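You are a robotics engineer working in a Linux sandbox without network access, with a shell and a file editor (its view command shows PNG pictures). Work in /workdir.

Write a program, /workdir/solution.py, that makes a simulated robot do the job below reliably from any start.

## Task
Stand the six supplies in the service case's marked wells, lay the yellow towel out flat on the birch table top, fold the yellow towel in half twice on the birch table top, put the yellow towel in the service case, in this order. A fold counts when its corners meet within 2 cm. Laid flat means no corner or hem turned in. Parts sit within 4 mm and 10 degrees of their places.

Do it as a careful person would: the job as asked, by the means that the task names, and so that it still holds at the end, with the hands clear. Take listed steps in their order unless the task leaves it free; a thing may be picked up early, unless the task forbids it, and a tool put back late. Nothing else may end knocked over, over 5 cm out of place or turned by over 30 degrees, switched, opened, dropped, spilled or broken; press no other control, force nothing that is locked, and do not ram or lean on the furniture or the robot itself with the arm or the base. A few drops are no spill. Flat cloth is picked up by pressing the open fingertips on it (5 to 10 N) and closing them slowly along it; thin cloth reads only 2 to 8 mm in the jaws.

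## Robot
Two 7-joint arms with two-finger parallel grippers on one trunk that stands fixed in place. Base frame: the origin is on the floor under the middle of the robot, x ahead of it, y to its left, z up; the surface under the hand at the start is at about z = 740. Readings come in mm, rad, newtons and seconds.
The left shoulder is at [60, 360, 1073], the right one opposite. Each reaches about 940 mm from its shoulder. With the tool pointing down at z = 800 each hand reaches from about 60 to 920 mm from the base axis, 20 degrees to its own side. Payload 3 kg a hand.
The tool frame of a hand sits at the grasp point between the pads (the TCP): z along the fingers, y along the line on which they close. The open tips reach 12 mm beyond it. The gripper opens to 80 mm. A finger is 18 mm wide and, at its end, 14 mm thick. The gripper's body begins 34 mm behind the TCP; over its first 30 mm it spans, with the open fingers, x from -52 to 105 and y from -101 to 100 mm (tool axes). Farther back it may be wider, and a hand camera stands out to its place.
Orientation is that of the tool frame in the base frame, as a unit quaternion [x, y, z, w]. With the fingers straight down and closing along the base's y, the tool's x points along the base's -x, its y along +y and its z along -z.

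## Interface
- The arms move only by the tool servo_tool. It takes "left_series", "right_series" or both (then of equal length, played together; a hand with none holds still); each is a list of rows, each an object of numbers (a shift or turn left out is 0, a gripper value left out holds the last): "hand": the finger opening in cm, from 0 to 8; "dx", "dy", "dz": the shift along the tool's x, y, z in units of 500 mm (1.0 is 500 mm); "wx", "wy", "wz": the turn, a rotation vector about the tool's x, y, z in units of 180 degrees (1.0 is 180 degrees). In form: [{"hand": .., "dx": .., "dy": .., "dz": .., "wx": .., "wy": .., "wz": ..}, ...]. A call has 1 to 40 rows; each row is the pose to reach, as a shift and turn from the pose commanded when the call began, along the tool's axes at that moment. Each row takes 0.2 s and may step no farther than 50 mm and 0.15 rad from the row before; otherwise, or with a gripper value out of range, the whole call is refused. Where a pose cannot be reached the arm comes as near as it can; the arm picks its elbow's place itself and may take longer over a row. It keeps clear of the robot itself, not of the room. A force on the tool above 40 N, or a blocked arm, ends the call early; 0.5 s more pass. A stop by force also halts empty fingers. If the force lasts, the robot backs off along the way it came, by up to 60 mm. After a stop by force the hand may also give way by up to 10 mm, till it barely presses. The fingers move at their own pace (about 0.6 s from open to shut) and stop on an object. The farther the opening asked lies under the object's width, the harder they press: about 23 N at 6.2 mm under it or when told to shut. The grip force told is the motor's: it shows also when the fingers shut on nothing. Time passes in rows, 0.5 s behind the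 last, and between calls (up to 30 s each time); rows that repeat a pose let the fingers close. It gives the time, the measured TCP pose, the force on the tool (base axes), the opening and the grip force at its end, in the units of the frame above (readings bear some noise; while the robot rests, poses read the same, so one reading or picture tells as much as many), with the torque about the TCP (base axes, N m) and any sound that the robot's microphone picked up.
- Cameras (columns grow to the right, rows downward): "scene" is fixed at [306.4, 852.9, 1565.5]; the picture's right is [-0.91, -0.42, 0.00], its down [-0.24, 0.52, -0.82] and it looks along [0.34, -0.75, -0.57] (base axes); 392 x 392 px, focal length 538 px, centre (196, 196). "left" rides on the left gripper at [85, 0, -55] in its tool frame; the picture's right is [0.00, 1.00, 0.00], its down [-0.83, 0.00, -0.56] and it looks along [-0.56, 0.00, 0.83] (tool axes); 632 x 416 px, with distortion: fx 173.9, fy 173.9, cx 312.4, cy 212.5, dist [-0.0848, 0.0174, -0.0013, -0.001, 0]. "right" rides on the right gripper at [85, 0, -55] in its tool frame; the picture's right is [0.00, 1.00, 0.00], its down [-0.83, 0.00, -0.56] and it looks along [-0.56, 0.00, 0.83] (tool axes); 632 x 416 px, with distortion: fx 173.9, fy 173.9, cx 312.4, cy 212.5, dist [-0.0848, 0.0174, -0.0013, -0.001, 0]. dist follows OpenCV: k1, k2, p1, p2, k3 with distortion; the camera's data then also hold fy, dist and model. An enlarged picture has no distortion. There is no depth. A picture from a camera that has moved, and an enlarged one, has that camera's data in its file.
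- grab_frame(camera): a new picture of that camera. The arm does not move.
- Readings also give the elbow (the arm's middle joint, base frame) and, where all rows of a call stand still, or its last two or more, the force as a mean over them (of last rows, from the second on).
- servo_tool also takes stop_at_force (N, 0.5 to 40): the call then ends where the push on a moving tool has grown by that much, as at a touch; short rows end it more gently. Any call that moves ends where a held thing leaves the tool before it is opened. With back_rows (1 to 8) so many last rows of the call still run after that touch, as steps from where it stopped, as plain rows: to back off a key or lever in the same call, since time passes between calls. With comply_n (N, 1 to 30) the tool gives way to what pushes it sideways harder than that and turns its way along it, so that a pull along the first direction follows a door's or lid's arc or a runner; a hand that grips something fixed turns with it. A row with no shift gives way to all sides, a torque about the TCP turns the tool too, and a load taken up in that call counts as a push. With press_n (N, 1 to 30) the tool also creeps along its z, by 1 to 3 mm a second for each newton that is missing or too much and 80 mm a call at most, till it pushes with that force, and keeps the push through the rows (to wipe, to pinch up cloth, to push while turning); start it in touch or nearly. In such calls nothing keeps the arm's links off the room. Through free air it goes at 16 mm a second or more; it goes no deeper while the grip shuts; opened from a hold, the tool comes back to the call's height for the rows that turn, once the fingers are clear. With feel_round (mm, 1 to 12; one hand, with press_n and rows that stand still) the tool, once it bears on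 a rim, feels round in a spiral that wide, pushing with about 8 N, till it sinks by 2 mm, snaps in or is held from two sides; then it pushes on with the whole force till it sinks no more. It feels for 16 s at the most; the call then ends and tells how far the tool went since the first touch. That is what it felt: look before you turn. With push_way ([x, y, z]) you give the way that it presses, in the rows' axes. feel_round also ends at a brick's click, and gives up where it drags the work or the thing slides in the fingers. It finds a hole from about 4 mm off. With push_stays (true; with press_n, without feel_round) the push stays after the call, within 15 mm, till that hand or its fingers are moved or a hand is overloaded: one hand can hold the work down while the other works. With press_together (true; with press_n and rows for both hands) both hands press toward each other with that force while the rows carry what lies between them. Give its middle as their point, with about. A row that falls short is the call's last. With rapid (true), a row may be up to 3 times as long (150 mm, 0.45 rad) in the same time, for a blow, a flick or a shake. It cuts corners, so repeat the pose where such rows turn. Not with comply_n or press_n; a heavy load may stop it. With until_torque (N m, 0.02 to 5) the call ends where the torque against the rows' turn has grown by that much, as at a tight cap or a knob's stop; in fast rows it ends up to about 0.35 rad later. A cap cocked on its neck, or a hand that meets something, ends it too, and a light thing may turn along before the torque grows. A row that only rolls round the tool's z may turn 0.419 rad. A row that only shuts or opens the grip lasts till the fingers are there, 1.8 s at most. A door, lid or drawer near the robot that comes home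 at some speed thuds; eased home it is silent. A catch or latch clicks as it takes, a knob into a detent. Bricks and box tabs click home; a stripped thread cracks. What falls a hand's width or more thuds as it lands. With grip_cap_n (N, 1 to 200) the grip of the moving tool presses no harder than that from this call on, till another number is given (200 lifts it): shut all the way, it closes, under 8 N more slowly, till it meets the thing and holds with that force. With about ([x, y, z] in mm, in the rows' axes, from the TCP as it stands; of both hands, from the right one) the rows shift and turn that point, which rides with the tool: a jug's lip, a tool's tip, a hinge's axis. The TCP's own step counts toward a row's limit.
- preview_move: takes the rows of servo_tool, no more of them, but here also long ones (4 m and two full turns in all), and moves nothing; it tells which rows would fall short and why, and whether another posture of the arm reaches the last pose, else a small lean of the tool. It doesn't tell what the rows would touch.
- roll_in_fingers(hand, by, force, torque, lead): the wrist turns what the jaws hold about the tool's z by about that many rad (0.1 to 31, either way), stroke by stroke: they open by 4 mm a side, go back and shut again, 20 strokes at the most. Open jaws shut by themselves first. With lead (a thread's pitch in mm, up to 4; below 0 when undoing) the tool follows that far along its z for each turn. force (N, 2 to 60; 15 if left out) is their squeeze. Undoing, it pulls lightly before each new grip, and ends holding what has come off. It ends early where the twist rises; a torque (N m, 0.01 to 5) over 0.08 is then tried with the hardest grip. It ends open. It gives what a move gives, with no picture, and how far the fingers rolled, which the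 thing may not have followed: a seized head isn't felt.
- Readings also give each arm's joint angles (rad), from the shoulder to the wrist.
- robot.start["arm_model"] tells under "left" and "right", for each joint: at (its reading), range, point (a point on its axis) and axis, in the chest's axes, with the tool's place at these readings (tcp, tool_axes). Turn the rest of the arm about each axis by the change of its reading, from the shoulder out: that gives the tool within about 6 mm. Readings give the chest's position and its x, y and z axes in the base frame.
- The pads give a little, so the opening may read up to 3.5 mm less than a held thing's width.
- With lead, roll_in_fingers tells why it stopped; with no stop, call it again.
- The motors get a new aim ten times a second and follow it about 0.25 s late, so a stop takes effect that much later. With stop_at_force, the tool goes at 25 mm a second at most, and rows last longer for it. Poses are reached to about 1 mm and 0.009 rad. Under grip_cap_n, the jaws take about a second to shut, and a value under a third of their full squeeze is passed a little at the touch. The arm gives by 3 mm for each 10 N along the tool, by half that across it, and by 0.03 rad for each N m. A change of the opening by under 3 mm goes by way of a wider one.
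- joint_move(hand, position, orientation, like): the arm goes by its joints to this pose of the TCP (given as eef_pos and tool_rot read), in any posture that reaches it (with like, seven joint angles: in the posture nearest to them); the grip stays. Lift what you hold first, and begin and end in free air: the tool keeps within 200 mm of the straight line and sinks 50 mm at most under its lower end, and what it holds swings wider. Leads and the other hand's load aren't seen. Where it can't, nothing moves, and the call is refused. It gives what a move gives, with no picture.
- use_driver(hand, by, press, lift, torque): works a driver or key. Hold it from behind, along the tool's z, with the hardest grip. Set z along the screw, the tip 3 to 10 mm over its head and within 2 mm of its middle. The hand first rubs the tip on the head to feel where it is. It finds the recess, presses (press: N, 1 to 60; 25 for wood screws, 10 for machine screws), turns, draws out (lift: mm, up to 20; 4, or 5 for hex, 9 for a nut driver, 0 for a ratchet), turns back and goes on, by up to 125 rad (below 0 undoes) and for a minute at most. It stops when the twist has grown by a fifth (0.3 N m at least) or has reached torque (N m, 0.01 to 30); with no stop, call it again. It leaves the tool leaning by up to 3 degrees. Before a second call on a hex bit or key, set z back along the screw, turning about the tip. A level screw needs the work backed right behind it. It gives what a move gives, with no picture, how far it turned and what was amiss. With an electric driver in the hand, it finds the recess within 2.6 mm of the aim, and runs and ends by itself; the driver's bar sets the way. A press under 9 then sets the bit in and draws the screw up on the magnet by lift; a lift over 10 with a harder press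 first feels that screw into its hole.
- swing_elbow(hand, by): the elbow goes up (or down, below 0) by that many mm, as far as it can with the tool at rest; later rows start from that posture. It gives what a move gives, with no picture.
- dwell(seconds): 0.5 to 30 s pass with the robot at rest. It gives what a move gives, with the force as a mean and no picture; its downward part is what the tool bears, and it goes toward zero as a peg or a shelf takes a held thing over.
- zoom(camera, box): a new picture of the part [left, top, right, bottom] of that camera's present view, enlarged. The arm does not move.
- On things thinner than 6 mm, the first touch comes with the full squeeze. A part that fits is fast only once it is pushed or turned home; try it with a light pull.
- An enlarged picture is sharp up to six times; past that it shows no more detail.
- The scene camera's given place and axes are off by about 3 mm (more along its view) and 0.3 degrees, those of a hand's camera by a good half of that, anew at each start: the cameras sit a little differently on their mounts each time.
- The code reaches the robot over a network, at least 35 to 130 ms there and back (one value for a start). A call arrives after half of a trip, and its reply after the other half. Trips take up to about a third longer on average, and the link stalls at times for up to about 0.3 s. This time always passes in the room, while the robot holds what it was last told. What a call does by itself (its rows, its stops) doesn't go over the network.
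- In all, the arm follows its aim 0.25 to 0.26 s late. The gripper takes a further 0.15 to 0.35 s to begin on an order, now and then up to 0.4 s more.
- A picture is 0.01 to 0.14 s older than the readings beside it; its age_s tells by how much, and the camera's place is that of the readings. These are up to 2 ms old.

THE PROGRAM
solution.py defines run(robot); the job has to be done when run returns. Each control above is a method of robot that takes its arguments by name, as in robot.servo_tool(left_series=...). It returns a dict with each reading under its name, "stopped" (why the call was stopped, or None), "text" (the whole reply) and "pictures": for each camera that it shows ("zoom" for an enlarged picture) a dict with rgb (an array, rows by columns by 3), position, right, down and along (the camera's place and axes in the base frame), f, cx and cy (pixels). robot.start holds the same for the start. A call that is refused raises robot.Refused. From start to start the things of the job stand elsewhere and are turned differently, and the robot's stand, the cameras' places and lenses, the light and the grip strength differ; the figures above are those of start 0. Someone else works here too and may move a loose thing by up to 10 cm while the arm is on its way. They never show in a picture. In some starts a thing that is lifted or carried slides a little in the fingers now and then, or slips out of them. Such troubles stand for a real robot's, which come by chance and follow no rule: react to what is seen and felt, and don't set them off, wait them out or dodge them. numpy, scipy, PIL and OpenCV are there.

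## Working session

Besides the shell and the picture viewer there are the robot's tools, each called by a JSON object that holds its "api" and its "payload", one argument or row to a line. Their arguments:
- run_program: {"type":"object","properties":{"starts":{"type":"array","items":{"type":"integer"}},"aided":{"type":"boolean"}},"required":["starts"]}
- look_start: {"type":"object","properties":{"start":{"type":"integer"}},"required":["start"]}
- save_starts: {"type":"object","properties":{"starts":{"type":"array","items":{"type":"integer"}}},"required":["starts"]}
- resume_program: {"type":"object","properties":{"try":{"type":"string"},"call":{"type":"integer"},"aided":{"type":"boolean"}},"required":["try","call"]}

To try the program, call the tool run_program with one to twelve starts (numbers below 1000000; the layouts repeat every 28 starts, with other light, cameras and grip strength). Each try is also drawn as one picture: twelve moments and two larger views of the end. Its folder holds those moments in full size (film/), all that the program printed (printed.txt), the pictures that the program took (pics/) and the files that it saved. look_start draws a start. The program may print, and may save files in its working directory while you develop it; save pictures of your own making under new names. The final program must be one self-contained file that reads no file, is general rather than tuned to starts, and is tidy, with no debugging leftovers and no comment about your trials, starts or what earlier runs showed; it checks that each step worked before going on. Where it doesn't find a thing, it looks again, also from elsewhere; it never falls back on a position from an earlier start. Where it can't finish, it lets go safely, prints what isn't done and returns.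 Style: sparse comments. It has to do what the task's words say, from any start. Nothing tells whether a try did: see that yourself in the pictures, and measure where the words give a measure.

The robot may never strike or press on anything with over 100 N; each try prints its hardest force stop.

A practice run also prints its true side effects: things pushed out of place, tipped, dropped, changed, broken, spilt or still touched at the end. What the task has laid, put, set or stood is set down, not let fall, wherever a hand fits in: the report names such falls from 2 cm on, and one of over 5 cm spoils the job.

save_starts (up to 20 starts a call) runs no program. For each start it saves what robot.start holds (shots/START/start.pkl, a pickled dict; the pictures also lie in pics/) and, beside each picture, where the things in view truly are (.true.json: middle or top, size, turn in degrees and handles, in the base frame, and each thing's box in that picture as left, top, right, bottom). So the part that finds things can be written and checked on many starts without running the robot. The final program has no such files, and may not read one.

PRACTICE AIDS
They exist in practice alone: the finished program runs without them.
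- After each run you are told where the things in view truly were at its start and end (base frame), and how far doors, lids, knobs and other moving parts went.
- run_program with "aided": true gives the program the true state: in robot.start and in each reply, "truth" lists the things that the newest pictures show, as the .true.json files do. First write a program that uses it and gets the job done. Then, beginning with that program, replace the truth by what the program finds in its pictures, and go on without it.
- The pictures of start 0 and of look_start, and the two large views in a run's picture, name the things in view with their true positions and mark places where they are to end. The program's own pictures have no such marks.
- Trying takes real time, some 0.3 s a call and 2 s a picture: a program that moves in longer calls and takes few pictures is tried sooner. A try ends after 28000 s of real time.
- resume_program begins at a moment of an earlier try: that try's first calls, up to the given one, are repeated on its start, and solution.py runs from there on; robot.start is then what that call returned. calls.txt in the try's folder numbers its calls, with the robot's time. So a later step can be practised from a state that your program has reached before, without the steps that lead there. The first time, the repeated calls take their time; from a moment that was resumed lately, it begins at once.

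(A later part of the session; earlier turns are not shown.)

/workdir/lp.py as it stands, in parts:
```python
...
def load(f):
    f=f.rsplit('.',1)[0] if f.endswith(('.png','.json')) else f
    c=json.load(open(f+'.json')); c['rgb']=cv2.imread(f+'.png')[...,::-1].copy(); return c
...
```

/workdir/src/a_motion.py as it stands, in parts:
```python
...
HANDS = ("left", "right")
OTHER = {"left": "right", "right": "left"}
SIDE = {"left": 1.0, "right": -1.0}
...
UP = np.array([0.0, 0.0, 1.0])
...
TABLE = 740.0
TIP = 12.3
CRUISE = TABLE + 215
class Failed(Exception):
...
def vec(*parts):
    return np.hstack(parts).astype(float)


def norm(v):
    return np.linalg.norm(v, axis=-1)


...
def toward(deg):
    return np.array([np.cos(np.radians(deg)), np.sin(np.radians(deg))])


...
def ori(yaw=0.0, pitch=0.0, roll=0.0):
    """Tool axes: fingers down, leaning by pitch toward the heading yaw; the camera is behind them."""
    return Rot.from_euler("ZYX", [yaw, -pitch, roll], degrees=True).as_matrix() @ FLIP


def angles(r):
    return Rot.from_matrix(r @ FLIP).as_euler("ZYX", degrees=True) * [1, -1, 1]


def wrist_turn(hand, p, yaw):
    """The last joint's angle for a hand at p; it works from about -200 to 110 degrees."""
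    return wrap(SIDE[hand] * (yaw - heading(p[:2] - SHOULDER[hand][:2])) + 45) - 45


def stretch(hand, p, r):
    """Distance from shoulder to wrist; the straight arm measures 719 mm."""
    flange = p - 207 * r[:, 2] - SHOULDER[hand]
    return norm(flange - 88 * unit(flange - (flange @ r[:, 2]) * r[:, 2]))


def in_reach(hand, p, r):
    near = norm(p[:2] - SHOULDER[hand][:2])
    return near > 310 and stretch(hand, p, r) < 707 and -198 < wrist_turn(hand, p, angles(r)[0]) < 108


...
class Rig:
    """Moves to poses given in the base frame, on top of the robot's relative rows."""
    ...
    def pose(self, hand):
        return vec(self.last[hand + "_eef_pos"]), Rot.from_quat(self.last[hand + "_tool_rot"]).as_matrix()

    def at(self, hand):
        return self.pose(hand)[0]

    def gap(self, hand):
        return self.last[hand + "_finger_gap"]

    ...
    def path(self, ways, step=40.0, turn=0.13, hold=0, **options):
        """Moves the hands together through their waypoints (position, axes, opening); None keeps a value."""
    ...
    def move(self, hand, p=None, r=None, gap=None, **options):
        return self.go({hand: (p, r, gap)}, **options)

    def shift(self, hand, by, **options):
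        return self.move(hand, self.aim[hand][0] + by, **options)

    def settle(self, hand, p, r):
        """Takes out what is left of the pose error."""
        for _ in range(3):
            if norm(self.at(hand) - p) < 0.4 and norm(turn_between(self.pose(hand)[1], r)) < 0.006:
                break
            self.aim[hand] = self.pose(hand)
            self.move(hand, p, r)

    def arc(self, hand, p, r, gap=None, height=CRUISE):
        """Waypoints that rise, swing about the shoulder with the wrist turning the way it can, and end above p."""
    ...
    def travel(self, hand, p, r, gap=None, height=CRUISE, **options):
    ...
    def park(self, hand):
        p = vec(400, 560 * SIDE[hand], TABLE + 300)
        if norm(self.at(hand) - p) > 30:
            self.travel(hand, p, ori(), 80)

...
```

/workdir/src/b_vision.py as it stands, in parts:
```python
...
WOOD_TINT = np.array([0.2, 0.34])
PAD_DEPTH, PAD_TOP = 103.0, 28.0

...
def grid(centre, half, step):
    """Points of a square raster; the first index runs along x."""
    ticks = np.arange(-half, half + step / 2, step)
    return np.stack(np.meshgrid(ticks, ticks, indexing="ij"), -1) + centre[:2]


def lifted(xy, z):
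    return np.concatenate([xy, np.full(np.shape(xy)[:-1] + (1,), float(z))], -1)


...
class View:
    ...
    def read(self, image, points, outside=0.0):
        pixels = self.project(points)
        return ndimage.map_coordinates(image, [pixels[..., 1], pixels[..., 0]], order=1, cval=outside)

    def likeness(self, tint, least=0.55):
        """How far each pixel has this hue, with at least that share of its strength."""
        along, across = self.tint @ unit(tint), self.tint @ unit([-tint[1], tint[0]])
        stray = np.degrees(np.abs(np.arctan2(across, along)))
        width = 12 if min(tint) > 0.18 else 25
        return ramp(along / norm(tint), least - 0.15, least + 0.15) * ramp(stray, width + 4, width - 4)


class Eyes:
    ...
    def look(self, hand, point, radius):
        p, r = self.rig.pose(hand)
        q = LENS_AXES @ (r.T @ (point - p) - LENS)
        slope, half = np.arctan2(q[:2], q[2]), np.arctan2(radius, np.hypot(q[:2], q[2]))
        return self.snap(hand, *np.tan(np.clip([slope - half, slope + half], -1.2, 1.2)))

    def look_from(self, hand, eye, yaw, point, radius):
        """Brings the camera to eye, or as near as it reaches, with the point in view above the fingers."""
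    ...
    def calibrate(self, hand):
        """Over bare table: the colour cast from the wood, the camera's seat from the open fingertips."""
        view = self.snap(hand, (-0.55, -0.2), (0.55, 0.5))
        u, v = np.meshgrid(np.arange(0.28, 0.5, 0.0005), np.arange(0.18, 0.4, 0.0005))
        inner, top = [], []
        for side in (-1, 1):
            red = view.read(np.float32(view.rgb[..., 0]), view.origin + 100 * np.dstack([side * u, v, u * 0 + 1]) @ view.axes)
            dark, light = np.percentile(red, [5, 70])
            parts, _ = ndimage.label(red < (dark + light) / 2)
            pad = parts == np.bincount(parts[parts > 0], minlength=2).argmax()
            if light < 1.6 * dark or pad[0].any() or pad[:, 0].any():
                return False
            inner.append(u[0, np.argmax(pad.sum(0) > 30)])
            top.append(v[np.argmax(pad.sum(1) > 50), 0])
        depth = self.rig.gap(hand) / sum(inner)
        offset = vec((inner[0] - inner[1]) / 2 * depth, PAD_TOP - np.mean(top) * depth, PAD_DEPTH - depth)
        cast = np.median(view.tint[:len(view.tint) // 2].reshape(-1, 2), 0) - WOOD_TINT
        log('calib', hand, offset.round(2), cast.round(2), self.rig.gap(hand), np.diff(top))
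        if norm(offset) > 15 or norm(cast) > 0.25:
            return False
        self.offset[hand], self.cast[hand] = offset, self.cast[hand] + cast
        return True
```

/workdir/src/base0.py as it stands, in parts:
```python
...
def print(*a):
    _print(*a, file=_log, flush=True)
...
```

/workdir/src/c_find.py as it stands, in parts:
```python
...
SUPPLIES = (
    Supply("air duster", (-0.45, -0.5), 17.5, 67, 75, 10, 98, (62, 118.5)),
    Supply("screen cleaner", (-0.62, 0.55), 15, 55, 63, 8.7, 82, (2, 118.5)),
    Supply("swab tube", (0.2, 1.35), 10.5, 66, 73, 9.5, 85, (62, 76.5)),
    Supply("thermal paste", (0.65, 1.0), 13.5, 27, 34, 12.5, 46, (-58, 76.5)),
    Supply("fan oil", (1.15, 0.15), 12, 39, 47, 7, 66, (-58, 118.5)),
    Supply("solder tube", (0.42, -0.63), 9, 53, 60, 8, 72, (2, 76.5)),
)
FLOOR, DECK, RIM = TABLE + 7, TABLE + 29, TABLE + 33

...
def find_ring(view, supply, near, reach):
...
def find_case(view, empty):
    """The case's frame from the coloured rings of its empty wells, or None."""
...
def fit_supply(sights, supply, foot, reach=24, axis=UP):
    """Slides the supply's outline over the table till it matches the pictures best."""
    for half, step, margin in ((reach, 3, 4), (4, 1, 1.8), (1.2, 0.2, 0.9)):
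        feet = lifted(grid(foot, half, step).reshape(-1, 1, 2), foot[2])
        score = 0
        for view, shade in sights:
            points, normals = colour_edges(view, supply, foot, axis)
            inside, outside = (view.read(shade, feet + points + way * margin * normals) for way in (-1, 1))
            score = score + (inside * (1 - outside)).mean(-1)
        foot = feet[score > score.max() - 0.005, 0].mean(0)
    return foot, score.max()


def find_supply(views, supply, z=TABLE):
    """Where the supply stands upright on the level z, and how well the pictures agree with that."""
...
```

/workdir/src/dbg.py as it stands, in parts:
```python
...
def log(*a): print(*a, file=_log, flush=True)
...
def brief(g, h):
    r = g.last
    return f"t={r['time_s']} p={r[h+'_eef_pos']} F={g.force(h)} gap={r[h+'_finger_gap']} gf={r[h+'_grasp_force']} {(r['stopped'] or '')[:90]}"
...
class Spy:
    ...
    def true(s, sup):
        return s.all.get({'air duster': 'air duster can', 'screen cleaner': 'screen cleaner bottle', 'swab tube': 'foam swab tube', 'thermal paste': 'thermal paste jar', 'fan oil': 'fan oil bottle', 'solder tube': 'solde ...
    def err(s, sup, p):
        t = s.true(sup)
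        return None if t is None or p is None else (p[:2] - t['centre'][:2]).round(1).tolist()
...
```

{"api": "run_program", "payload": {
  "starts": [2,3,4,5,6,10],
  "aided": true
}}

```text
start 2: the program ran to its end; ended at 39 s after 25 calls; force stops 0; side effects: none; picture: runs/039_start2/film.png
truly, at the start (base frame, mm): air duster can middle [805.0, 205.0, 789.0], turned -64.0 degrees; screen cleaner bottle middle [754.0, 69.0, 781.0], turned 169.0 degrees; foam swab tube middle [799.0, 270.0, 782.0], turned -26.0 degrees; thermal paste jar middle [711.0, -44.0, 763.0], turned -108.0 degrees; fan oil bottle middle [814.0, 135.0, 773.0], turned -86.0 degrees; solder coil tube middle [792.0, 16.0, 776.0], turned -65.0 degrees; yellow towel middle [572.0, -133.0, 759.0], its own corners [[688.0, -130.0, 744.0], [641.0, -169.0, 741.0], [538.0, -218.0, 741.0], [514.0, -4.0, 741.0]], 29% lying open; birch table top top [661.0, 65.0, 740.0], turned 90.0 degrees; service case top [621.0, 97.0, 747.0], turned 90.0 degrees; tube shield middle [739.0, 355.0, 771.0], turned -90.0 degrees; service case middle [621.0, 140.0, 756.0], turned -90.0 degrees; fuse cap middle [683.0, 355.0, 753.0], turned -90.0 degrees; amplifier knob middle [627.0, 355.0, 749.0], turned -110.0 degrees; amplifier knob middle [571.0, 355.0, 749.0], turned -65.0 degrees; tube shield middle [795.0, 355.0, 771.0], turned -90.0 degrees; amplifier knob middle [627.0, 415.0, 749.0], turned -30.0 degrees
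truly, at the end (base frame, mm): air duster can middle [805.0, 205.0, 789.0], turned -64.0 degrees; screen cleaner bottle middle [754.0, 69.0, 781.0], turned 169.0 degrees; foam swab tube middle [799.0, 270.0, 782.0], turned -26.0 degrees; thermal paste jar middle [711.0, -44.0, 763.0], turned -108.0 degrees; fan oil bottle middle [814.0, 135.0, 773.0], turned -86.0 degrees; solder coil tube middle [792.0, 16.0, 776.0], turned -65.0 degrees; yellow towel middle [572.0, -133.0, 759.0], its own corners [[688.0, -130.0, 744.0], [641.0, -169.0, 741.0], [538.0, -218.0, 741.0], [514.0, -4.0, 741.0]], 29% lying open; birch table top top [661.0, 65.0, 740.0], turned 90.0 degrees; service case top [621.0, 97.0, 747.0], turned 90.0 degrees; service case middle [621.0, 140.0, 756.0], turned -90.0 degrees; amplifier knob middle [627.0, 355.0, 749.0], turned -110.0 degrees; fuse cap middle [683.0, 355.0, 753.0], turned -90.0 degrees; tube shield middle [739.0, 355.0, 771.0], turned -90.0 degrees; blue t-shirt middle [506.0, -554.0, 781.0], its own corners (two of the hem, then the upper outer ends) [[370.0, -510.0, 742.0], [506.0, -536.0, 741.0], [420.0, -630.0, 743.0], [436.0, -475.0, 741.0]], the middle of its top edge [645.0, -562.0, 749.0], 13% lying open; amplifier knob middle [571.0, 355.0, 749.0], turned -65.0 degrees; amplifier knob middle [627.0, 415.0, 749.0], turned -30.0 degrees

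start 3: the program ran to its end; ended at 39 s after 25 calls; force stops 0; side effects: none; picture: runs/039_start3/film.png
truly, at the start (base frame, mm): air duster can middle [809.0, 240.0, 789.0], turned -155.0 degrees; screen cleaner bottle middle [820.0, 2.0, 781.0], turned 170.0 degrees; foam swab tube middle [793.0, 318.0, 782.0], turned -17.0 degrees; thermal paste jar middle [778.0, 113.0, 763.0], turned -98.0 degrees; fan oil bottle middle [739.0, -26.0, 773.0], turned 1.0 degrees; solder coil tube middle [786.0, 182.0, 776.0], turned 40.0 degrees; yellow towel middle [585.0, -127.0, 759.0], its own corners [[707.0, -152.0, 744.0], [634.0, -182.0, 741.0], [528.0, -202.0, 742.0], [582.0, 13.0, 741.0]], 31% lying open; birch table top top [661.0, 115.0, 740.0], turned 90.0 degrees; service case top [621.0, 147.0, 747.0], turned 90.0 degrees; service case middle [621.0, 190.0, 756.0], turned -90.0 degrees; amplifier knob middle [571.0, 405.0, 749.0], turned -65.0 degrees; amplifier knob middle [627.0, 405.0, 749.0], turned -110.0 degrees; blue t-shirt middle [506.0, -504.0, 781.0], its own corners (two of the hem, then the upper outer ends) [[370.0, -460.0, 742.0], [506.0, -486.0, 741.0], [420.0, -580.0, 743.0], [436.0, -425.0, 741.0]], the middle of its top edge [645.0, -512.0, 749.0], 13% lying open; amplifier knob middle [571.0, 465.0, 749.0], turned -130.0 degrees; fuse cap middle [683.0, 405.0, 753.0], turned -90.0 degrees; amplifier knob middle [627.0, 465.0, 749.0], turned -30.0 degrees
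truly, at the end (base frame, mm): air duster can middle [809.0, 240.0, 789.0], turned -155.0 degrees; screen cleaner bottle middle [820.0, 2.0, 781.0], turned 170.0 degrees; foam swab tube middle [793.0, 318.0, 782.0], turned -17.0 degrees; thermal paste jar middle [778.0, 113.0, 763.0], turned -98.0 degrees; fan oil bottle middle [739.0, -26.0, 773.0], turned 1.0 degrees; solder coil tube middle [786.0, 182.0, 776.0], turned 40.0 degrees; yellow towel middle [585.0, -127.0, 759.0], its own corners [[707.0, -152.0, 744.0], [634.0, -182.0, 741.0], [528.0, -202.0, 742.0], [582.0, 13.0, 741.0]], 31% lying open; birch table top top [661.0, 115.0, 740.0], turned 90.0 degrees; service case top [621.0, 147.0, 747.0], turned 90.0 degrees; service case middle [621.0, 190.0, 756.0], turned -90.0 degrees; amplifier knob middle [627.0, 405.0, 749.0], turned -110.0 degrees; fuse cap middle [683.0, 405.0, 753.0], turned -90.0 degrees; tube shield middle [739.0, 405.0, 771.0], turned -90.0 degrees; amplifier knob middle [571.0, 405.0, 749.0], turned -65.0 degrees; blue t-shirt middle [506.0, -504.0, 781.0], its own corners (two of the hem, then the upper outer ends) [[370.0, -460.0, 742.0], [506.0, -486.0, 741.0], [420.0, -580.0, 743.0], [436.0, -425.0, 741.0]], the middle of its top edge [645.0, -512.0, 749.0], 13% lying open; amplifier knob middle [627.0, 465.0, 749.0], turned -30.0 degrees

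start 4: the program ran to its end; ended at 39 s after 25 calls; force stops 0; side effects: none; picture: runs/039_start4/film.png
truly, at the start (base frame, mm): air duster can middle [796.0, -143.0, 789.0], turned 12.0 degrees; screen cleaner bottle middle [811.0, 134.0, 781.0], turned -53.0 degrees; foam swab tube middle [826.0, 222.0, 782.0], turned -25.0 degrees; thermal paste jar middle [760.0, 75.0, 763.0], turned -78.0 degrees; fan oil bottle middle [777.0, 15.0, 773.0], turned 127.0 degrees; solder coil tube middle [784.0, -43.0, 776.0], turned 68.0 degrees; yellow towel middle [615.0, -237.0, 760.0], its own corners [[726.0, -203.0, 745.0], [685.0, -253.0, 741.0], [579.0, -325.0, 741.0], [537.0, -125.0, 759.0]], 25% lying open; birch table top top [661.0, 15.0, 740.0], turned 90.0 degrees; service case top [621.0, 47.0, 747.0], turned 90.0 degrees; service case middle [621.0, 90.0, 756.0], turned -90.0 degrees; tube shield middle [739.0, 305.0, 771.0], turned -90.0 degrees; fuse cap middle [683.0, 305.0, 753.0], turned -90.0 degrees; amplifier knob middle [627.0, 305.0, 749.0], turned -110.0 degrees; amplifier knob middle [571.0, 305.0, 749.0], turned -65.0 degrees; tube shield middle [795.0, 305.0, 771.0], turned -90.0 degrees; amplifier knob middle [627.0, 365.0, 749.0], turned -30.0 degrees
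truly, at the end (base frame, mm): air duster can middle [796.0, -143.0, 789.0], turned 12.0 degrees; screen cleaner bottle middle [811.0, 134.0, 781.0], turned -53.0 degrees; foam swab tube middle [826.0, 222.0, 782.0], turned -25.0 degrees; thermal paste jar middle [760.0, 75.0, 763.0], turned -78.0 degrees; fan oil bottle middle [777.0, 15.0, 773.0], turned 127.0 degrees; solder coil tube middle [784.0, -43.0, 776.0], turned 68.0 degrees; yellow towel middle [615.0, -237.0, 760.0], its own corners [[726.0, -203.0, 745.0], [685.0, -253.0, 741.0], [579.0, -325.0, 741.0], [537.0, -125.0, 759.0]], 25% lying open; birch table top top [661.0, 15.0, 740.0], turned 90.0 degrees; service case top [621.0, 47.0, 747.0], turned 90.0 degrees; service case middle [621.0, 90.0, 756.0], turned -90.0 degrees; amplifier knob middle [627.0, 305.0, 749.0], turned -110.0 degrees; fuse cap middle [683.0, 305.0, 753.0], turned -90.0 degrees; tube shield middle [739.0, 305.0, 771.0], turned -90.0 degrees; amplifier knob middle [571.0, 305.0, 749.0], turned -65.0 degrees; blue t-shirt middle [506.0, -604.0, 781.0], its own corners (two of the hem, then the upper outer ends) [[370.0, -560.0, 742.0], [506.0, -586.0, 741.0], [420.0, -680.0, 743.0], [436.0, -525.0, 741.0]], the middle of its top edge [645.0, -612.0, 749.0], 13% lying open; amplifier knob middle [627.0, 365.0, 749.0], turned -30.0 degrees

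start 5: the program ran to its end; ended at 39 s after 26 calls; force stops 0; side effects: none; picture: runs/039_start5/film.png
truly, at the start (base frame, mm): air duster can middle [768.0, 193.0, 789.0], turned -88.0 degrees; screen cleaner bottle middle [823.0, -56.0, 781.0], turned 99.0 degrees; foam swab tube middle [828.0, 239.0, 782.0], turned -68.0 degrees; thermal paste jar middle [830.0, 113.0, 763.0], turned -44.0 degrees; fan oil bottle middle [823.0, 173.0, 773.0], turned 134.0 degrees; solder coil tube middle [769.0, -114.0, 776.0], turned -102.0 degrees; yellow towel middle [572.0, -147.0, 760.0], its own corners [[691.0, -151.0, 744.0], [638.0, -194.0, 741.0], [530.0, -226.0, 741.0], [559.0, -28.0, 741.0]], 30% lying open; birch table top top [661.0, 65.0, 740.0], turned 90.0 degrees; service case top [621.0, 97.0, 747.0], turned 90.0 degrees; amplifier knob middle [571.0, 355.0, 749.0], turned -65.0 degrees; amplifier knob middle [627.0, 355.0, 749.0], turned -110.0 degrees; amplifier knob middle [571.0, 415.0, 749.0], turned -130.0 degrees; fuse cap middle [683.0, 355.0, 753.0], turned -90.0 degrees; amplifier knob middle [627.0, 415.0, 749.0], turned -30.0 degrees; tube shield middle [739.0, 355.0, 771.0], turned -90.0 degrees; service case middle [621.0, 140.0, 756.0], turned -90.0 degrees
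truly, at the end (base frame, mm): air duster can middle [768.0, 193.0, 789.0], turned -88.0 degrees; screen cleaner bottle middle [823.0, -56.0, 781.0], turned 99.0 degrees; foam swab tube middle [828.0, 239.0, 782.0], turned -68.0 degrees; thermal paste jar middle [830.0, 113.0, 763.0], turned -44.0 degrees; fan oil bottle middle [823.0, 173.0, 773.0], turned 134.0 degrees; solder coil tube middle [769.0, -114.0, 776.0], turned -102.0 degrees; yellow towel middle [572.0, -147.0, 760.0], its own corners [[691.0, -151.0, 744.0], [638.0, -194.0, 741.0], [530.0, -226.0, 741.0], [559.0, -28.0, 741.0]], 30% lying open; birch table top top [661.0, 65.0, 740.0], turned 90.0 degrees; service case top [621.0, 97.0, 747.0], turned 90.0 degrees; service case middle [621.0, 140.0, 756.0], turned -90.0 degrees; amplifier knob middle [627.0, 355.0, 749.0], turned -110.0 degrees; fuse cap middle [683.0, 355.0, 753.0], turned -90.0 degrees; tube shield middle [739.0, 355.0, 771.0], turned -90.0 degrees; blue t-shirt middle [506.0, -554.0, 781.0], its own corners (two of the hem, then the upper outer ends) [[370.0, -510.0, 742.0], [506.0, -536.0, 741.0], [420.0, -630.0, 743.0], [436.0, -475.0, 741.0]], the middle of its top edge [645.0, -562.0, 749.0], 13% lying open; amplifier knob middle [571.0, 355.0, 749.0], turned -65.0 degrees; amplifier knob middle [627.0, 415.0, 749.0], turned -30.0 degrees

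start 6: the program ran to its end; ended at 38 s after 25 calls; force stops 0; side effects: none; picture: runs/039_start6/film.png
truly, at the start (base frame, mm): air duster can middle [688.0, -60.0, 789.0], turned 157.0 degrees; screen cleaner bottle middle [823.0, 18.0, 781.0], turned 136.0 degrees; foam swab tube middle [757.0, 268.0, 782.0], turned -46.0 degrees; thermal paste jar middle [825.0, 129.0, 763.0], turned 147.0 degrees; fan oil bottle middle [821.0, 239.0, 773.0], turned -1.0 degrees; solder coil tube middle [776.0, 163.0, 776.0], turned -142.0 degrees; yellow towel middle [590.0, -158.0, 761.0], its own corners [[690.0, -97.0, 745.0], [655.0, -173.0, 741.0], [581.0, -259.0, 741.0], [502.0, -63.0, 745.0]], 21% lying open; birch table top top [661.0, 65.0, 740.0], turned 90.0 degrees; service case top [621.0, 97.0, 747.0], turned 90.0 degrees; service case middle [621.0, 140.0, 756.0], turned -90.0 degrees; amplifier knob middle [571.0, 355.0, 749.0], turned -65.0 degrees; amplifier knob middle [627.0, 355.0, 749.0], turned -110.0 degrees; amplifier knob middle [571.0, 415.0, 749.0], turned -130.0 degrees; fuse cap middle [683.0, 355.0, 753.0], turned -90.0 degrees; amplifier knob middle [627.0, 415.0, 749.0], turned -30.0 degrees; tube shield middle [739.0, 355.0, 771.0], turned -90.0 degrees
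truly, at the end (base frame, mm): air duster can middle [688.0, -60.0, 789.0], turned 157.0 degrees; screen cleaner bottle middle [823.0, 18.0, 781.0], turned 136.0 degrees; foam swab tube middle [757.0, 268.0, 782.0], turned -46.0 degrees; thermal paste jar middle [825.0, 129.0, 763.0], turned 147.0 degrees; fan oil bottle middle [821.0, 239.0, 773.0], turned -1.0 degrees; solder coil tube middle [776.0, 163.0, 776.0], turned -142.0 degrees; yellow towel middle [590.0, -158.0, 761.0], its own corners [[690.0, -97.0, 745.0], [655.0, -173.0, 741.0], [581.0, -259.0, 741.0], [502.0, -63.0, 745.0]], 21% lying open; birch table top top [661.0, 65.0, 740.0], turned 90.0 degrees; service case top [621.0, 97.0, 747.0], turned 90.0 degrees; service case middle [621.0, 140.0, 756.0], turned -90.0 degrees; amplifier knob middle [627.0, 355.0, 749.0], turned -110.0 degrees; fuse cap middle [683.0, 355.0, 753.0], turned -90.0 degrees; tube shield middle [739.0, 355.0, 771.0], turned -90.0 degrees; amplifier knob middle [571.0, 355.0, 749.0], turned -65.0 degrees; blue t-shirt middle [506.0, -554.0, 781.0], its own corners (two of the hem, then the upper outer ends) [[370.0, -510.0, 742.0], [506.0, -536.0, 741.0], [420.0, -630.0, 743.0], [436.0, -475.0, 741.0]], the middle of its top edge [645.0, -562.0, 749.0], 13% lying open; amplifier knob middle [627.0, 415.0, 749.0], turned -30.0 degrees

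start 10: the program ran to its end; ended at 40 s after 25 calls; force stops 0; side effects: none; picture: runs/039_start10/film.png
truly, at the start (base frame, mm): air duster can middle [810.0, 206.0, 789.0], turned -104.0 degrees; screen cleaner bottle middle [814.0, 270.0, 781.0], turned -107.0 degrees; foam swab tube middle [824.0, 341.0, 782.0], turned -33.0 degrees; thermal paste jar middle [803.0, 20.0, 763.0], turned -160.0 degrees; fan oil bottle middle [767.0, 271.0, 773.0], turned 89.0 degrees; solder coil tube middle [827.0, 154.0, 776.0], turned -62.0 degrees; yellow towel middle [619.0, -157.0, 762.0], its own corners [[701.0, -109.0, 749.0], [683.0, -166.0, 741.0], [624.0, -242.0, 748.0], [524.0, -62.0, 741.0]], 19% lying open; birch table top top [661.0, 115.0, 740.0], turned 90.0 degrees; service case top [621.0, 147.0, 747.0], turned 90.0 degrees; amplifier knob middle [571.0, 405.0, 749.0], turned -65.0 degrees; amplifier knob middle [571.0, 465.0, 749.0], turned -130.0 degrees; amplifier knob middle [627.0, 405.0, 749.0], turned -110.0 degrees; amplifier knob middle [627.0, 465.0, 749.0], turned -30.0 degrees; fuse cap middle [683.0, 405.0, 753.0], turned -90.0 degrees; service case middle [621.0, 190.0, 756.0], turned -90.0 degrees; amplifier knob middle [683.0, 465.0, 749.0], turned -80.0 degrees
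truly, at the end (base frame, mm): air duster can middle [810.0, 206.0, 789.0], turned -104.0 degrees; screen cleaner bottle middle [814.0, 270.0, 781.0], turned -107.0 degrees; foam swab tube middle [824.0, 341.0, 782.0], turned -33.0 degrees; thermal paste jar middle [803.0, 20.0, 763.0], turned -160.0 degrees; fan oil bottle middle [767.0, 271.0, 773.0], turned 89.0 degrees; solder coil tube middle [827.0, 154.0, 776.0], turned -62.0 degrees; yellow towel middle [619.0, -157.0, 762.0], its own corners [[701.0, -109.0, 749.0], [683.0, -166.0, 741.0], [624.0, -242.0, 748.0], [524.0, -62.0, 741.0]], 19% lying open; birch table top top [661.0, 115.0, 740.0], turned 90.0 degrees; service case top [621.0, 147.0, 747.0], turned 90.0 degrees; service case middle [621.0, 190.0, 756.0], turned -90.0 degrees; amplifier knob middle [627.0, 405.0, 749.0], turned -110.0 degrees; fuse cap middle [683.0, 405.0, 753.0], turned -90.0 degrees; tube shield middle [739.0, 405.0, 771.0], turned -90.0 degrees; amplifier knob middle [571.0, 405.0, 749.0], turned -65.0 degrees; blue t-shirt middle [506.0, -504.0, 781.0], its own corners (two of the hem, then the upper outer ends) [[370.0, -460.0, 742.0], [506.0, -486.0, 741.0], [420.0, -580.0, 743.0], [436.0, -425.0, 741.0]], the middle of its top edge [645.0, -512.0, 749.0], 13% lying open; amplifier knob middle [627.0, 465.0, 749.0], turned -30.0 degrees
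```

```bash
cd /workdir && cat runs/039*/log.txt; cat > t1.py <<'E'
import pickle,glob,numpy as np
from scipy import optimize
from scipy.spatial.transform import Rotation as Rot
np.set_printoptions(precision=2,suppress=True,linewidth=200)
W0=np.array([(63.8,118.5),(1.7,120.6),(63.8,76.3),(-58.6,77.9),(-58.5,120.6),(1.6,76.4)]);Ws=[]
for f in sorted(glob.glob('runs/039*/rings.pkl')):
    D,c,off=pickle.load(open(f,'rb'))
    def res(v):
        W=np.c_[v[8:].reshape(6,2)+c[:2],[v[6]]*6];o=[]
        for org,ax,R in D:
            for (p,s),w in zip(R,W):
                if s<.5: continue
                q=ax@(np.r_[p,769]-org); m=Rot.from_rotvec(np.radians(v[3:6])).apply(ax@(w-org)-v[:3])
                o+=list((q[:2]/q[2]*(1+v[7]/100)-m[:2]/m[2])*m[2])
        return o
    r=optimize.least_squares(res,np.r_[np.zeros(6),769,0,W0.ravel()]); Ws.append(r.x[8:])
    print(f[9:16],off,r.x[:8],np.std(r.fun).round(2),len(r.fun))
print(np.mean(Ws,0),np.std(Ws,0))
E
python3 t1.py
```

```text
calib left [-0.49 -1.1  -5.57] [-0.04 -0.08] 79.8 [0.001]
calib right [ 1.04  0.75 -6.  ] [-0.03 -0.08] 79.9 [0.002]
case [618.19372852 191.43826612] -0.788636392535098
calib left [-0.59  0.66 -3.39] [0.13 0.06] 79.9 [0.001]
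calib right [-2.11  0.08 -0.97] [ 0.03 -0.01] 79.9 [0.003]
case [618.28357667 140.92651642] -0.7562153469567273
calib left [-0.16 -1.37 -3.81] [-0.04 -0.1 ] 80.0 [-0.003]
calib right [-0.49 -1.43 -0.7 ] [-0.04 -0.08] 79.8 [-0.0015]
case [618.99867077 191.10219693] -0.4406789295098134
calib left [ 0.03  0.04 -2.33] [-0.02 -0.04] 80.1 [-0.002]
calib right [-1.85 -1.16 -0.96] [0.07 0.  ] 80.0 [0.001]
case [617.61431028  90.8891374 ] -0.530730064845878
calib left [-0.16 -0.29 -1.02] [ 0.01 -0.01] 80.3 [0.001]
calib right [-2.41 -1.58 -1.99] [ 0.02 -0.02] 80.0 [0.0025]
case [618.12228086 141.90175228] -0.5364684097390631
calib left [ 0.9  -1.27 -6.03] [ 0.   -0.05] 80.3 [0.001]
calib right [-0.43 -1.79 -4.54] [ 0.02 -0.06] 79.9 [0.001]
case [617.5070212  141.03172415] -0.778830237057404
start10 [-0.49 -1.1  -5.57] [  0.08   1.09   2.34   0.14  -0.01   0.06 768.68   0.01] 0.09 84
start2/ [-0.59  0.66 -3.39] [  0.41   1.46   2.34   0.03   0.15  -0.25 768.5    0.18] 0.11 84
start3/ [-0.16 -1.37 -3.81] [  0.41   1.56   2.61  -0.07   0.06  -0.21 768.31  -0.56] 0.15 84
start4/ [ 0.03  0.04 -2.33] [  0.63   1.58   2.26   0.06   0.18  -0.45 768.72  -0.6 ] 0.15 84
start5/ [-0.16 -0.29 -1.02] [  0.66   1.43   3.1    0.08   0.25  -0.16 768.    -0.29] 0.13 82
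start6/ [ 0.9  -1.27 -6.03] [  0.23   1.87   3.28  -0.04   0.03   0.14 768.39  -0.37] 0.14 84
[ 64.04 118.33   2.07 120.45  63.92  76.37 -57.94  78.13 -57.86 120.59   1.99  76.51] [0.32 0.41 0.26 0.28 0.3  0.49 0.31 0.29 0.23 0.22 0.26 0.35]
```

```bash
cd /workdir && python3 - <<'E'
s=open('src/b_vision.py').read()
s=s.replace("PAD_DEPTH, PAD_TOP = 103.0, 28.0","PADS_SEEN = np.array([0.4, 29.5, 105.65])")
s=s.replace("offset = vec((inner[0] - inner[1]) / 2 * depth, PAD_TOP - np.mean(top) * depth, PAD_DEPTH - depth)","offset = PADS_SEEN - depth * vec((inner[1] - inner[0]) / 2, np.mean(top), 1)")
s=s.replace("        log('calib', hand, offset.round(2), cast.round(2), self.rig.gap(hand), np.diff(top))\n","        log('calib', hand, offset.round(2), cast.round(2))\n")
open('src/b_vision.py','w').write(s)
s=open('src/c_find.py').read()
for a,b in (("(62, 118.5)","(64, 118.4)"),("(2, 118.5)","(2, 120.5)"),("(62, 76.5)","(64, 76.4)"),("(-58, 76.5)","(-58, 78)"),("(-58, 118.5)","(-58, 120.5)"),("TABLE + 29,","TABLE + 28.5,")): s=s.replace(a,b)
s=s.replace('''    for half, step, margin in ((reach, 3, 4)''','''    scores = []
    for half, step, margin in ((reach, 3, 4)''')
s=s.replace('''    return foot, score.max()


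def find_supply''','''        scores.append(score.max())
    return foot, scores[1]


def find_supply''')
open('src/c_find.py','w').write(s)
E
cat > src/d_supplies.py <<'E'
Grip = namedtuple("Grip", "hand height width pick put")


def hand_boxes(gap):
    """The hand as boxes in tool axes, for the half with y above zero."""
    g = gap / 2
    return np.array([[(-9.5, g, -6), (9.5, g + 14.5, TIP)], [(-10.5, g + 8, -15), (10.5, g + 21, -6)],
                     [(-11, g + 12, -34), (11, g + 26.5, -15)], [(-20, 0, -110), (20, 103, -34)],
                     [(-52, 0, -80), (-29, 17, -39)], [(66, 0, -80), (107, 16, -35)]])


def clearance(p, r, gap, points):
    local = (points[norm(points - p) < 170] - p) @ r
    local[:, 1] = abs(local[:, 1])
    boxes = hand_boxes(gap)[:, :, None]
    return norm(np.maximum(np.maximum(boxes[:, 0] - local, local - boxes[:, 1]), 0)).min(initial=50)


def supply_points(supply, foot):
    circle = toward(np.arange(0, 360, 30)).T
    levels = [(supply.radius, z) for z in np.arange(supply.label + 5, 15, -9)]
    levels += [(supply.cap, supply.height), (supply.cap, supply.height - 9), (supply.cap / 3, supply.height)]
    return foot + np.vstack([lifted(radius * circle, z) for radius, z in levels])


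def bench_points(case):
    """Room to keep out of: the case, the parts beside its wells and the leaflet that leans behind the supplies."""
    x, y = grid(np.zeros(2), 400, 10).reshape(-1, 2).T
    z = np.select([x >= 245, (y >= 200) & (x > -70), (abs(x) <= 100) & (abs(y) <= 150)],
                  [TABLE + (x - 240) * 1.6, TABLE + np.where(x > 90, 64, 28), RIM])
    return np.c_[case(np.c_[x, y]), z][z > 0]


class Supplies:
    def __init__(self, rig, eyes):
        self.rig, self.eyes = rig, eyes
        self.case = None
        self.feet = {}

    def housed(self, supply):
        return supply in self.feet and norm(self.feet[supply][:2] - self.case(supply.well)) < 6

    def loose(self):
        return [s for s in SUPPLIES if self.case is None or not self.housed(s)]

    def locate_case(self):
        spots = [(650, 190), (650, -50), (650, 420), (480, 190), (780, 190), (480, -100), (600, -350)]
        if self.case:
            spots = [self.case(0, 100), self.case(-50, 40), self.case(40, 140)] + spots
        loose = self.loose()
        for spot in map(vec, spots):
            hand = "left" if spot[1] > -60 else "right"
            self.rig.park(OTHER[hand])
            view = self.eyes.look_from(hand, vec(spot - [20, 0], TABLE + 360), 0, vec(spot, DECK), 185)
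            case = find_case(view, loose)
            log('case', case and (case.origin.round(1), round(case.yaw, 2)))
            if case:
                self.feet.update({s: vec(case(s.well), FLOOR) for s in SUPPLIES if s not in loose})
                self.case = case
                return
        raise Failed("the service case was not found")

    def notice(self, view, supplies):
        for supply in supplies:
            foot, score = find_supply([view], supply)
            log('  see', supply.name, round(score, 2), self.rig.robot.err(supply, foot))
            if score > 0.42:
                self.feet[supply] = foot

    def survey(self):
        loose = self.loose()
        self.feet = {s: foot for s, foot in self.feet.items() if s not in loose}
        for x, y, back in ((160, 40, 130), (130, -210, 130), (160, -70, 60), (160, 170, 80), (60, -300, 120),
                           (-150, 80, 100), (-120, -200, 100)):
            spot = self.case(x, y)
            hand = "left" if spot[1] > -30 else "right"
            self.rig.park(OTHER[hand])
            view = self.eyes.look_from(hand, vec(spot - [back, 0], TABLE + 290), 0, vec(spot, TABLE + 40), 150)
            self.notice(view, [s for s in loose if s not in self.feet])
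            if len(self.feet) == len(SUPPLIES):
                return

    def obstacles(self, but):
        return np.vstack([bench_points(self.case)] + [supply_points(s, f) for s, f in self.feet.items() if s != but])

    @staticmethod
    def best_axes(hand, p, lean, gap, points):
        options = []
        for yaw in range(-180, 180, 10):
            r = ori(yaw, lean)
            if in_reach(hand, p, r) and in_reach(hand, vec(p[:2], CRUISE), r):
                room = clearance(p, r, gap, points)
                merit = min(room, 10) - 0.1 * max(stretch(hand, p, r) - 685, 0) - 0.004 * abs(wrist_turn(hand, p, yaw) + 30)
                if room > 2.5:
                    options.append((merit, r))
        return max(options, key=lambda option: option[0], default=None)

    def plan(self, supply, goal):
        """The hand, lean and headings with the most room around the supply and around its goal."""
        points, foot, plans = self.obstacles(supply), self.feet[supply], []
        slim = supply.cap < supply.radius - 2
        width = 2 * (supply.cap if slim else supply.radius)
        depths = (supply.height - supply.neck - 15.5,) if slim else (12, 4)
        for hand, depth, lean in itertools.product(HANDS, depths, (0, 8, -8, 16, -16, 24, -24, -34)):
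            height = supply.height - depth
            pick = self.best_axes(hand, foot + height * UP, lean, width + 14, points)
            put = pick and self.best_axes(hand, goal + height * UP, lean, width + 8, points)
            if put:
                plans.append((pick[0] + put[0] + 0.25 * depth - 0.07 * abs(lean), Grip(hand, height, width, pick[1], put[1])))
        return max(plans, key=lambda plan: plan[0], default=(0, None))[1]

    def held_view(self, supply, grip):
        return self.eyes.look(grip.hand, self.rig.at(grip.hand) - (grip.height - 0.7 * supply.height) * UP, 55)

    def pick(self, supply, grip):
        """Lifts the supply; False if it is no longer where it was seen."""
        rig, hand, foot = self.rig, grip.hand, self.feet[supply]
        rig.park(OTHER[hand])
        rig.travel(hand, vec(foot[:2], CRUISE), grip.pick, 80, grip_cap_n=200)
        self.notice(self.eyes.look(hand, foot + 30 * UP, 125), self.loose())
        if norm(self.feet[supply] - foot) > 6 or clearance(foot + grip.height * UP, grip.pick, grip.width + 14,
                                                          self.obstacles(supply)) < 1:
            return False
        rig.move(hand, foot + (supply.height + 35) * UP, grip.pick, grip.width + 14, step=25)
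        view = self.eyes.look(hand, foot + 0.6 * supply.height * UP, 60)
        foot, score = fit_supply([(view, view.likeness(supply.tint))], supply, foot, 9)
        log(' hover', round(score, 2), rig.robot.err(supply, foot))
        if score < 0.35:
            return False
        rig.settle(hand, foot + (supply.height + 17) * UP, grip.pick)
        if rig.move(hand, foot + grip.height * UP, grip.pick, step=4, stop_at_force=5):
            return False
        rig.settle(hand, foot + grip.height * UP, grip.pick)
        rig.move(hand, gap=0)
        log(' shut', brief(rig, hand), grip.width)
        if abs(rig.gap(hand) - grip.width + 1.5) > 4:
            rig.move(hand, gap=grip.width + 14)
            return False
        self.held_view(supply, grip); inhand(rig, hand, supply)
        rig.shift(hand, 40 * UP, step=10); inhand(rig, hand, supply)
        return True

    def let_go(self, grip):
        self.rig.move(grip.hand, gap=grip.width + 8)
        self.rig.shift(grip.hand, 60 * UP, step=12)

    def set_down(self, supply, grip, foot):
        self.rig.travel(grip.hand, foot + (grip.height + 14) * UP, grip.put)
        self.rig.shift(grip.hand, -17 * UP, step=2, stop_at_force=3)
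        self.let_go(grip)
        self.feet[supply] = foot

    def insert(self, supply, grip):
        rig, hand, well = self.rig, grip.hand, self.case(supply.well)
        rig.travel(hand, vec(well + 20 * toward(angles(grip.put)[0]), CRUISE), grip.put); inhand(rig, hand, supply)
        seen, score = find_ring(self.eyes.look(hand, vec(well, DECK), 60), supply, well, 9)
        log(' ring', round(score, 2), (seen - well).round(1), (seen - supply.well - rig.robot.all['service case']['centre'][:2]).round(1))
        well = seen if score > 0.3 else well
        above = vec(well, DECK + grip.height + 12)
        rig.path({hand: [(vec(well, CRUISE), grip.put, None), (above, None, None)]}, step=20)
        rig.settle(hand, above, grip.put)
        self.held_view(supply, grip); inhand(rig, hand, supply)
        rig.move(hand, vec(well, FLOOR + grip.height - 2), grip.put, step=2, stop_at_force=4)
        log(' down', round(rig.at(hand)[2] - grip.height - FLOOR, 1), brief(rig, hand)); inhand(rig, hand, supply)
        if rig.at(hand)[2] - grip.height > DECK - 8:
            rig.move(hand, hold=3, press_n=8, feel_round=4, push_way=(-UP @ grip.put).tolist())
            log(' feel', round(rig.at(hand)[2] - grip.height - FLOOR, 1), brief(rig, hand)); inhand(rig, hand, supply)
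        self.let_go(grip)
        self.feet[supply] = vec(well, FLOOR)
        log(' end', rig.robot.true(supply), rig.robot.err(supply, well))

    def stow(self):
        self.locate_case()
        self.survey()
        for _ in range(20):
            loose = self.loose()
            if not loose:
                return
            spare = vec(self.case.origin[0] - 215, 0, TABLE)
            goals = [(s, goal) for s in loose if s in self.feet for goal in (vec(self.case(s.well), FLOOR), spare)]
            for supply, goal in goals:
                grip = self.plan(supply, goal)
                if grip:
                    break
            else:
                raise Failed("no way to take the " + loose[0].name)
            log(supply.name, grip.hand, grip.height, angles(grip.pick).round(), angles(grip.put).round(), 'spare' * (goal is spare))
            if not self.pick(supply, grip):
                self.survey()
            elif goal is spare:
                self.set_down(supply, grip, spare)
            else:
                self.insert(supply, grip)


E
cat >> src/dbg.py <<'E'
def inhand(g, h, s):
    t = g.robot.true(s); p, r = g.pose(h); d = vec(t['centre']) - p; y = angles(r)[0]
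    log('    inhand', round(d[:2] @ toward(y), 1), round(d[:2] @ toward(y + 90), 1), round(d[2], 1), 'tilt', t['tilt'], 'gap', g.gap(h))
E
cat > src/e10.py <<'E'
def run(robot):
    robot = Spy(robot)
    g = Rig(robot); e = Eyes(g)
    g.path({h: g.arc(h, vec(350, 200 * SIDE[h], 850), ori(0, -10), 80) + [(vec(350, 200 * SIDE[h], 850), None, None)] for h in HANDS})
    for h in HANDS: e.calibrate(h)
    Supplies(g, e).stow()
E
cat src/a_motion.py src/b_vision.py src/c_find.py src/d_supplies.py src/dbg.py src/e10.py > solution.py; python3 -c "import solution"
```

```text
(no output)
```

{"api": "run_program", "payload": {
  "starts": [3,4],
  "aided": true
}}

```text
start 3: the program ran to its end; ended at 218 s after 156 calls; force stops 0; side effects: none; picture: runs/040_start3/film.png
truly, at the start (base frame, mm): air duster can middle [809.0, 240.0, 789.0], turned -155.0 degrees; screen cleaner bottle middle [820.0, 2.0, 781.0], turned 170.0 degrees; foam swab tube middle [793.0, 318.0, 782.0], turned -17.0 degrees; thermal paste jar middle [778.0, 113.0, 763.0], turned -98.0 degrees; fan oil bottle middle [739.0, -26.0, 773.0], turned 1.0 degrees; solder coil tube middle [786.0, 182.0, 776.0], turned 40.0 degrees; yellow towel middle [585.0, -127.0, 759.0], its own corners [[707.0, -152.0, 744.0], [634.0, -182.0, 741.0], [528.0, -202.0, 742.0], [582.0, 13.0, 741.0]], 31% lying open; birch table top top [661.0, 115.0, 740.0], turned 90.0 degrees; service case top [621.0, 147.0, 747.0], turned 90.0 degrees; service case middle [621.0, 190.0, 756.0], turned -90.0 degrees; amplifier knob middle [571.0, 405.0, 749.0], turned -65.0 degrees; amplifier knob middle [627.0, 405.0, 749.0], turned -110.0 degrees; blue t-shirt middle [506.0, -504.0, 781.0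], its own corners (two of the hem, then the upper outer ends) [[370.0, -460.0, 742.0], [506.0, -486.0, 741.0], [420.0, -580.0, 743.0], [436.0, -425.0, 741.0]], the middle of its top edge [645.0, -512.0, 749.0], 13% lying open; amplifier knob middle [571.0, 465.0, 749.0], turned -130.0 degrees; fuse cap middle [683.0, 405.0, 753.0], turned -90.0 degrees; amplifier knob middle [627.0, 465.0, 749.0], turned -30.0 degrees
truly, at the end (base frame, mm): air duster can middle [682.0, 309.0, 796.0], turned -145.0 degrees; screen cleaner bottle middle [619.0, 310.0, 788.0], turned 160.0 degrees; foam swab tube middle [681.0, 266.0, 789.0], turned -59.0 degrees; thermal paste jar middle [559.0, 268.0, 770.0], turned -66.0 degrees; fan oil bottle middle [559.0, 309.0, 780.0], turned 1.0 degrees; solder coil tube middle [641.0, 217.0, 756.0], turned 89.0 degrees; yellow towel middle [585.0, -127.0, 759.0], its own corners [[707.0, -152.0, 744.0], [634.0, -182.0, 741.0], [528.0, -202.0, 742.0], [582.0, 13.0, 741.0]], 31% lying open; birch table top top [661.0, 115.0, 740.0], turned 90.0 degrees; service case top [618.0, 146.0, 747.0], turned 90.0 degrees; service case middle [617.0, 190.0, 756.0], turned -90.0 degrees; amplifier knob middle [627.0, 405.0, 749.0], turned -110.0 degrees; amplifier knob middle [571.0, 405.0, 749.0], turned -65.0 degrees; fuse cap middle [683.0, 405.0, 753.0], turned -90.0 degrees; tube shield middle [739.0, 405.0, 771.0], turned -90.0 degrees; amplifier knob middle [627.0, 465.0, 749.0], turned -30.0 degrees; amplifier knob middle [571.0, 465.0, 749.0], turned -130.0 degrees

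start 4: the program ran to its end; ended at 207 s after 149 calls; force stops 0; side effects: none; picture: runs/040_start4/film.png
truly, at the start (base frame, mm): air duster can middle [796.0, -143.0, 789.0], turned 12.0 degrees; screen cleaner bottle middle [811.0, 134.0, 781.0], turned -53.0 degrees; foam swab tube middle [826.0, 222.0, 782.0], turned -25.0 degrees; thermal paste jar middle [760.0, 75.0, 763.0], turned -78.0 degrees; fan oil bottle middle [777.0, 15.0, 773.0], turned 127.0 degrees; solder coil tube middle [784.0, -43.0, 776.0], turned 68.0 degrees; yellow towel middle [615.0, -237.0, 760.0], its own corners [[726.0, -203.0, 745.0], [685.0, -253.0, 741.0], [579.0, -325.0, 741.0], [537.0, -125.0, 759.0]], 25% lying open; birch table top top [661.0, 15.0, 740.0], turned 90.0 degrees; service case top [621.0, 47.0, 747.0], turned 90.0 degrees; service case middle [621.0, 90.0, 756.0], turned -90.0 degrees; tube shield middle [739.0, 305.0, 771.0], turned -90.0 degrees; fuse cap middle [683.0, 305.0, 753.0], turned -90.0 degrees; amplifier knob middle [627.0, 305.0, 749.0], turned -110.0 degrees; amplifier knob middle [571.0, 305.0, 749.0], turned -65.0 degrees; tube shield middle [795.0, 305.0, 771.0], turned -90.0 degrees; amplifier knob middle [627.0, 365.0, 749.0], turned -30.0 degrees
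truly, at the end (base frame, mm): air duster can middle [684.0, 208.0, 796.0], turned 1.0 degrees; screen cleaner bottle middle [622.0, 210.0, 788.0], turned -42.0 degrees; foam swab tube middle [684.0, 167.0, 789.0], turned -55.0 degrees; thermal paste jar middle [563.0, 168.0, 770.0], turned -68.0 degrees; fan oil bottle middle [562.0, 211.0, 780.0], turned 117.0 degrees; solder coil tube middle [623.0, 165.0, 783.0], turned 88.0 degrees; yellow towel middle [615.0, -237.0, 760.0], its own corners [[726.0, -203.0, 745.0], [685.0, -253.0, 741.0], [579.0, -325.0, 741.0], [537.0, -125.0, 759.0]], 25% lying open; birch table top top [661.0, 15.0, 740.0], turned 90.0 degrees; service case top [621.0, 47.0, 747.0], turned 90.0 degrees; service case middle [621.0, 90.0, 756.0], turned -90.0 degrees; amplifier knob middle [627.0, 305.0, 749.0], turned -110.0 degrees; fuse cap middle [683.0, 305.0, 753.0], turned -90.0 degrees; amplifier knob middle [571.0, 305.0, 749.0], turned -65.0 degrees; tube shield middle [739.0, 305.0, 771.0], turned -90.0 degrees; amplifier knob middle [627.0, 365.0, 749.0], turned -30.0 degrees; amplifier knob middle [571.0, 365.0, 749.0], turned -130.0 degrees
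```

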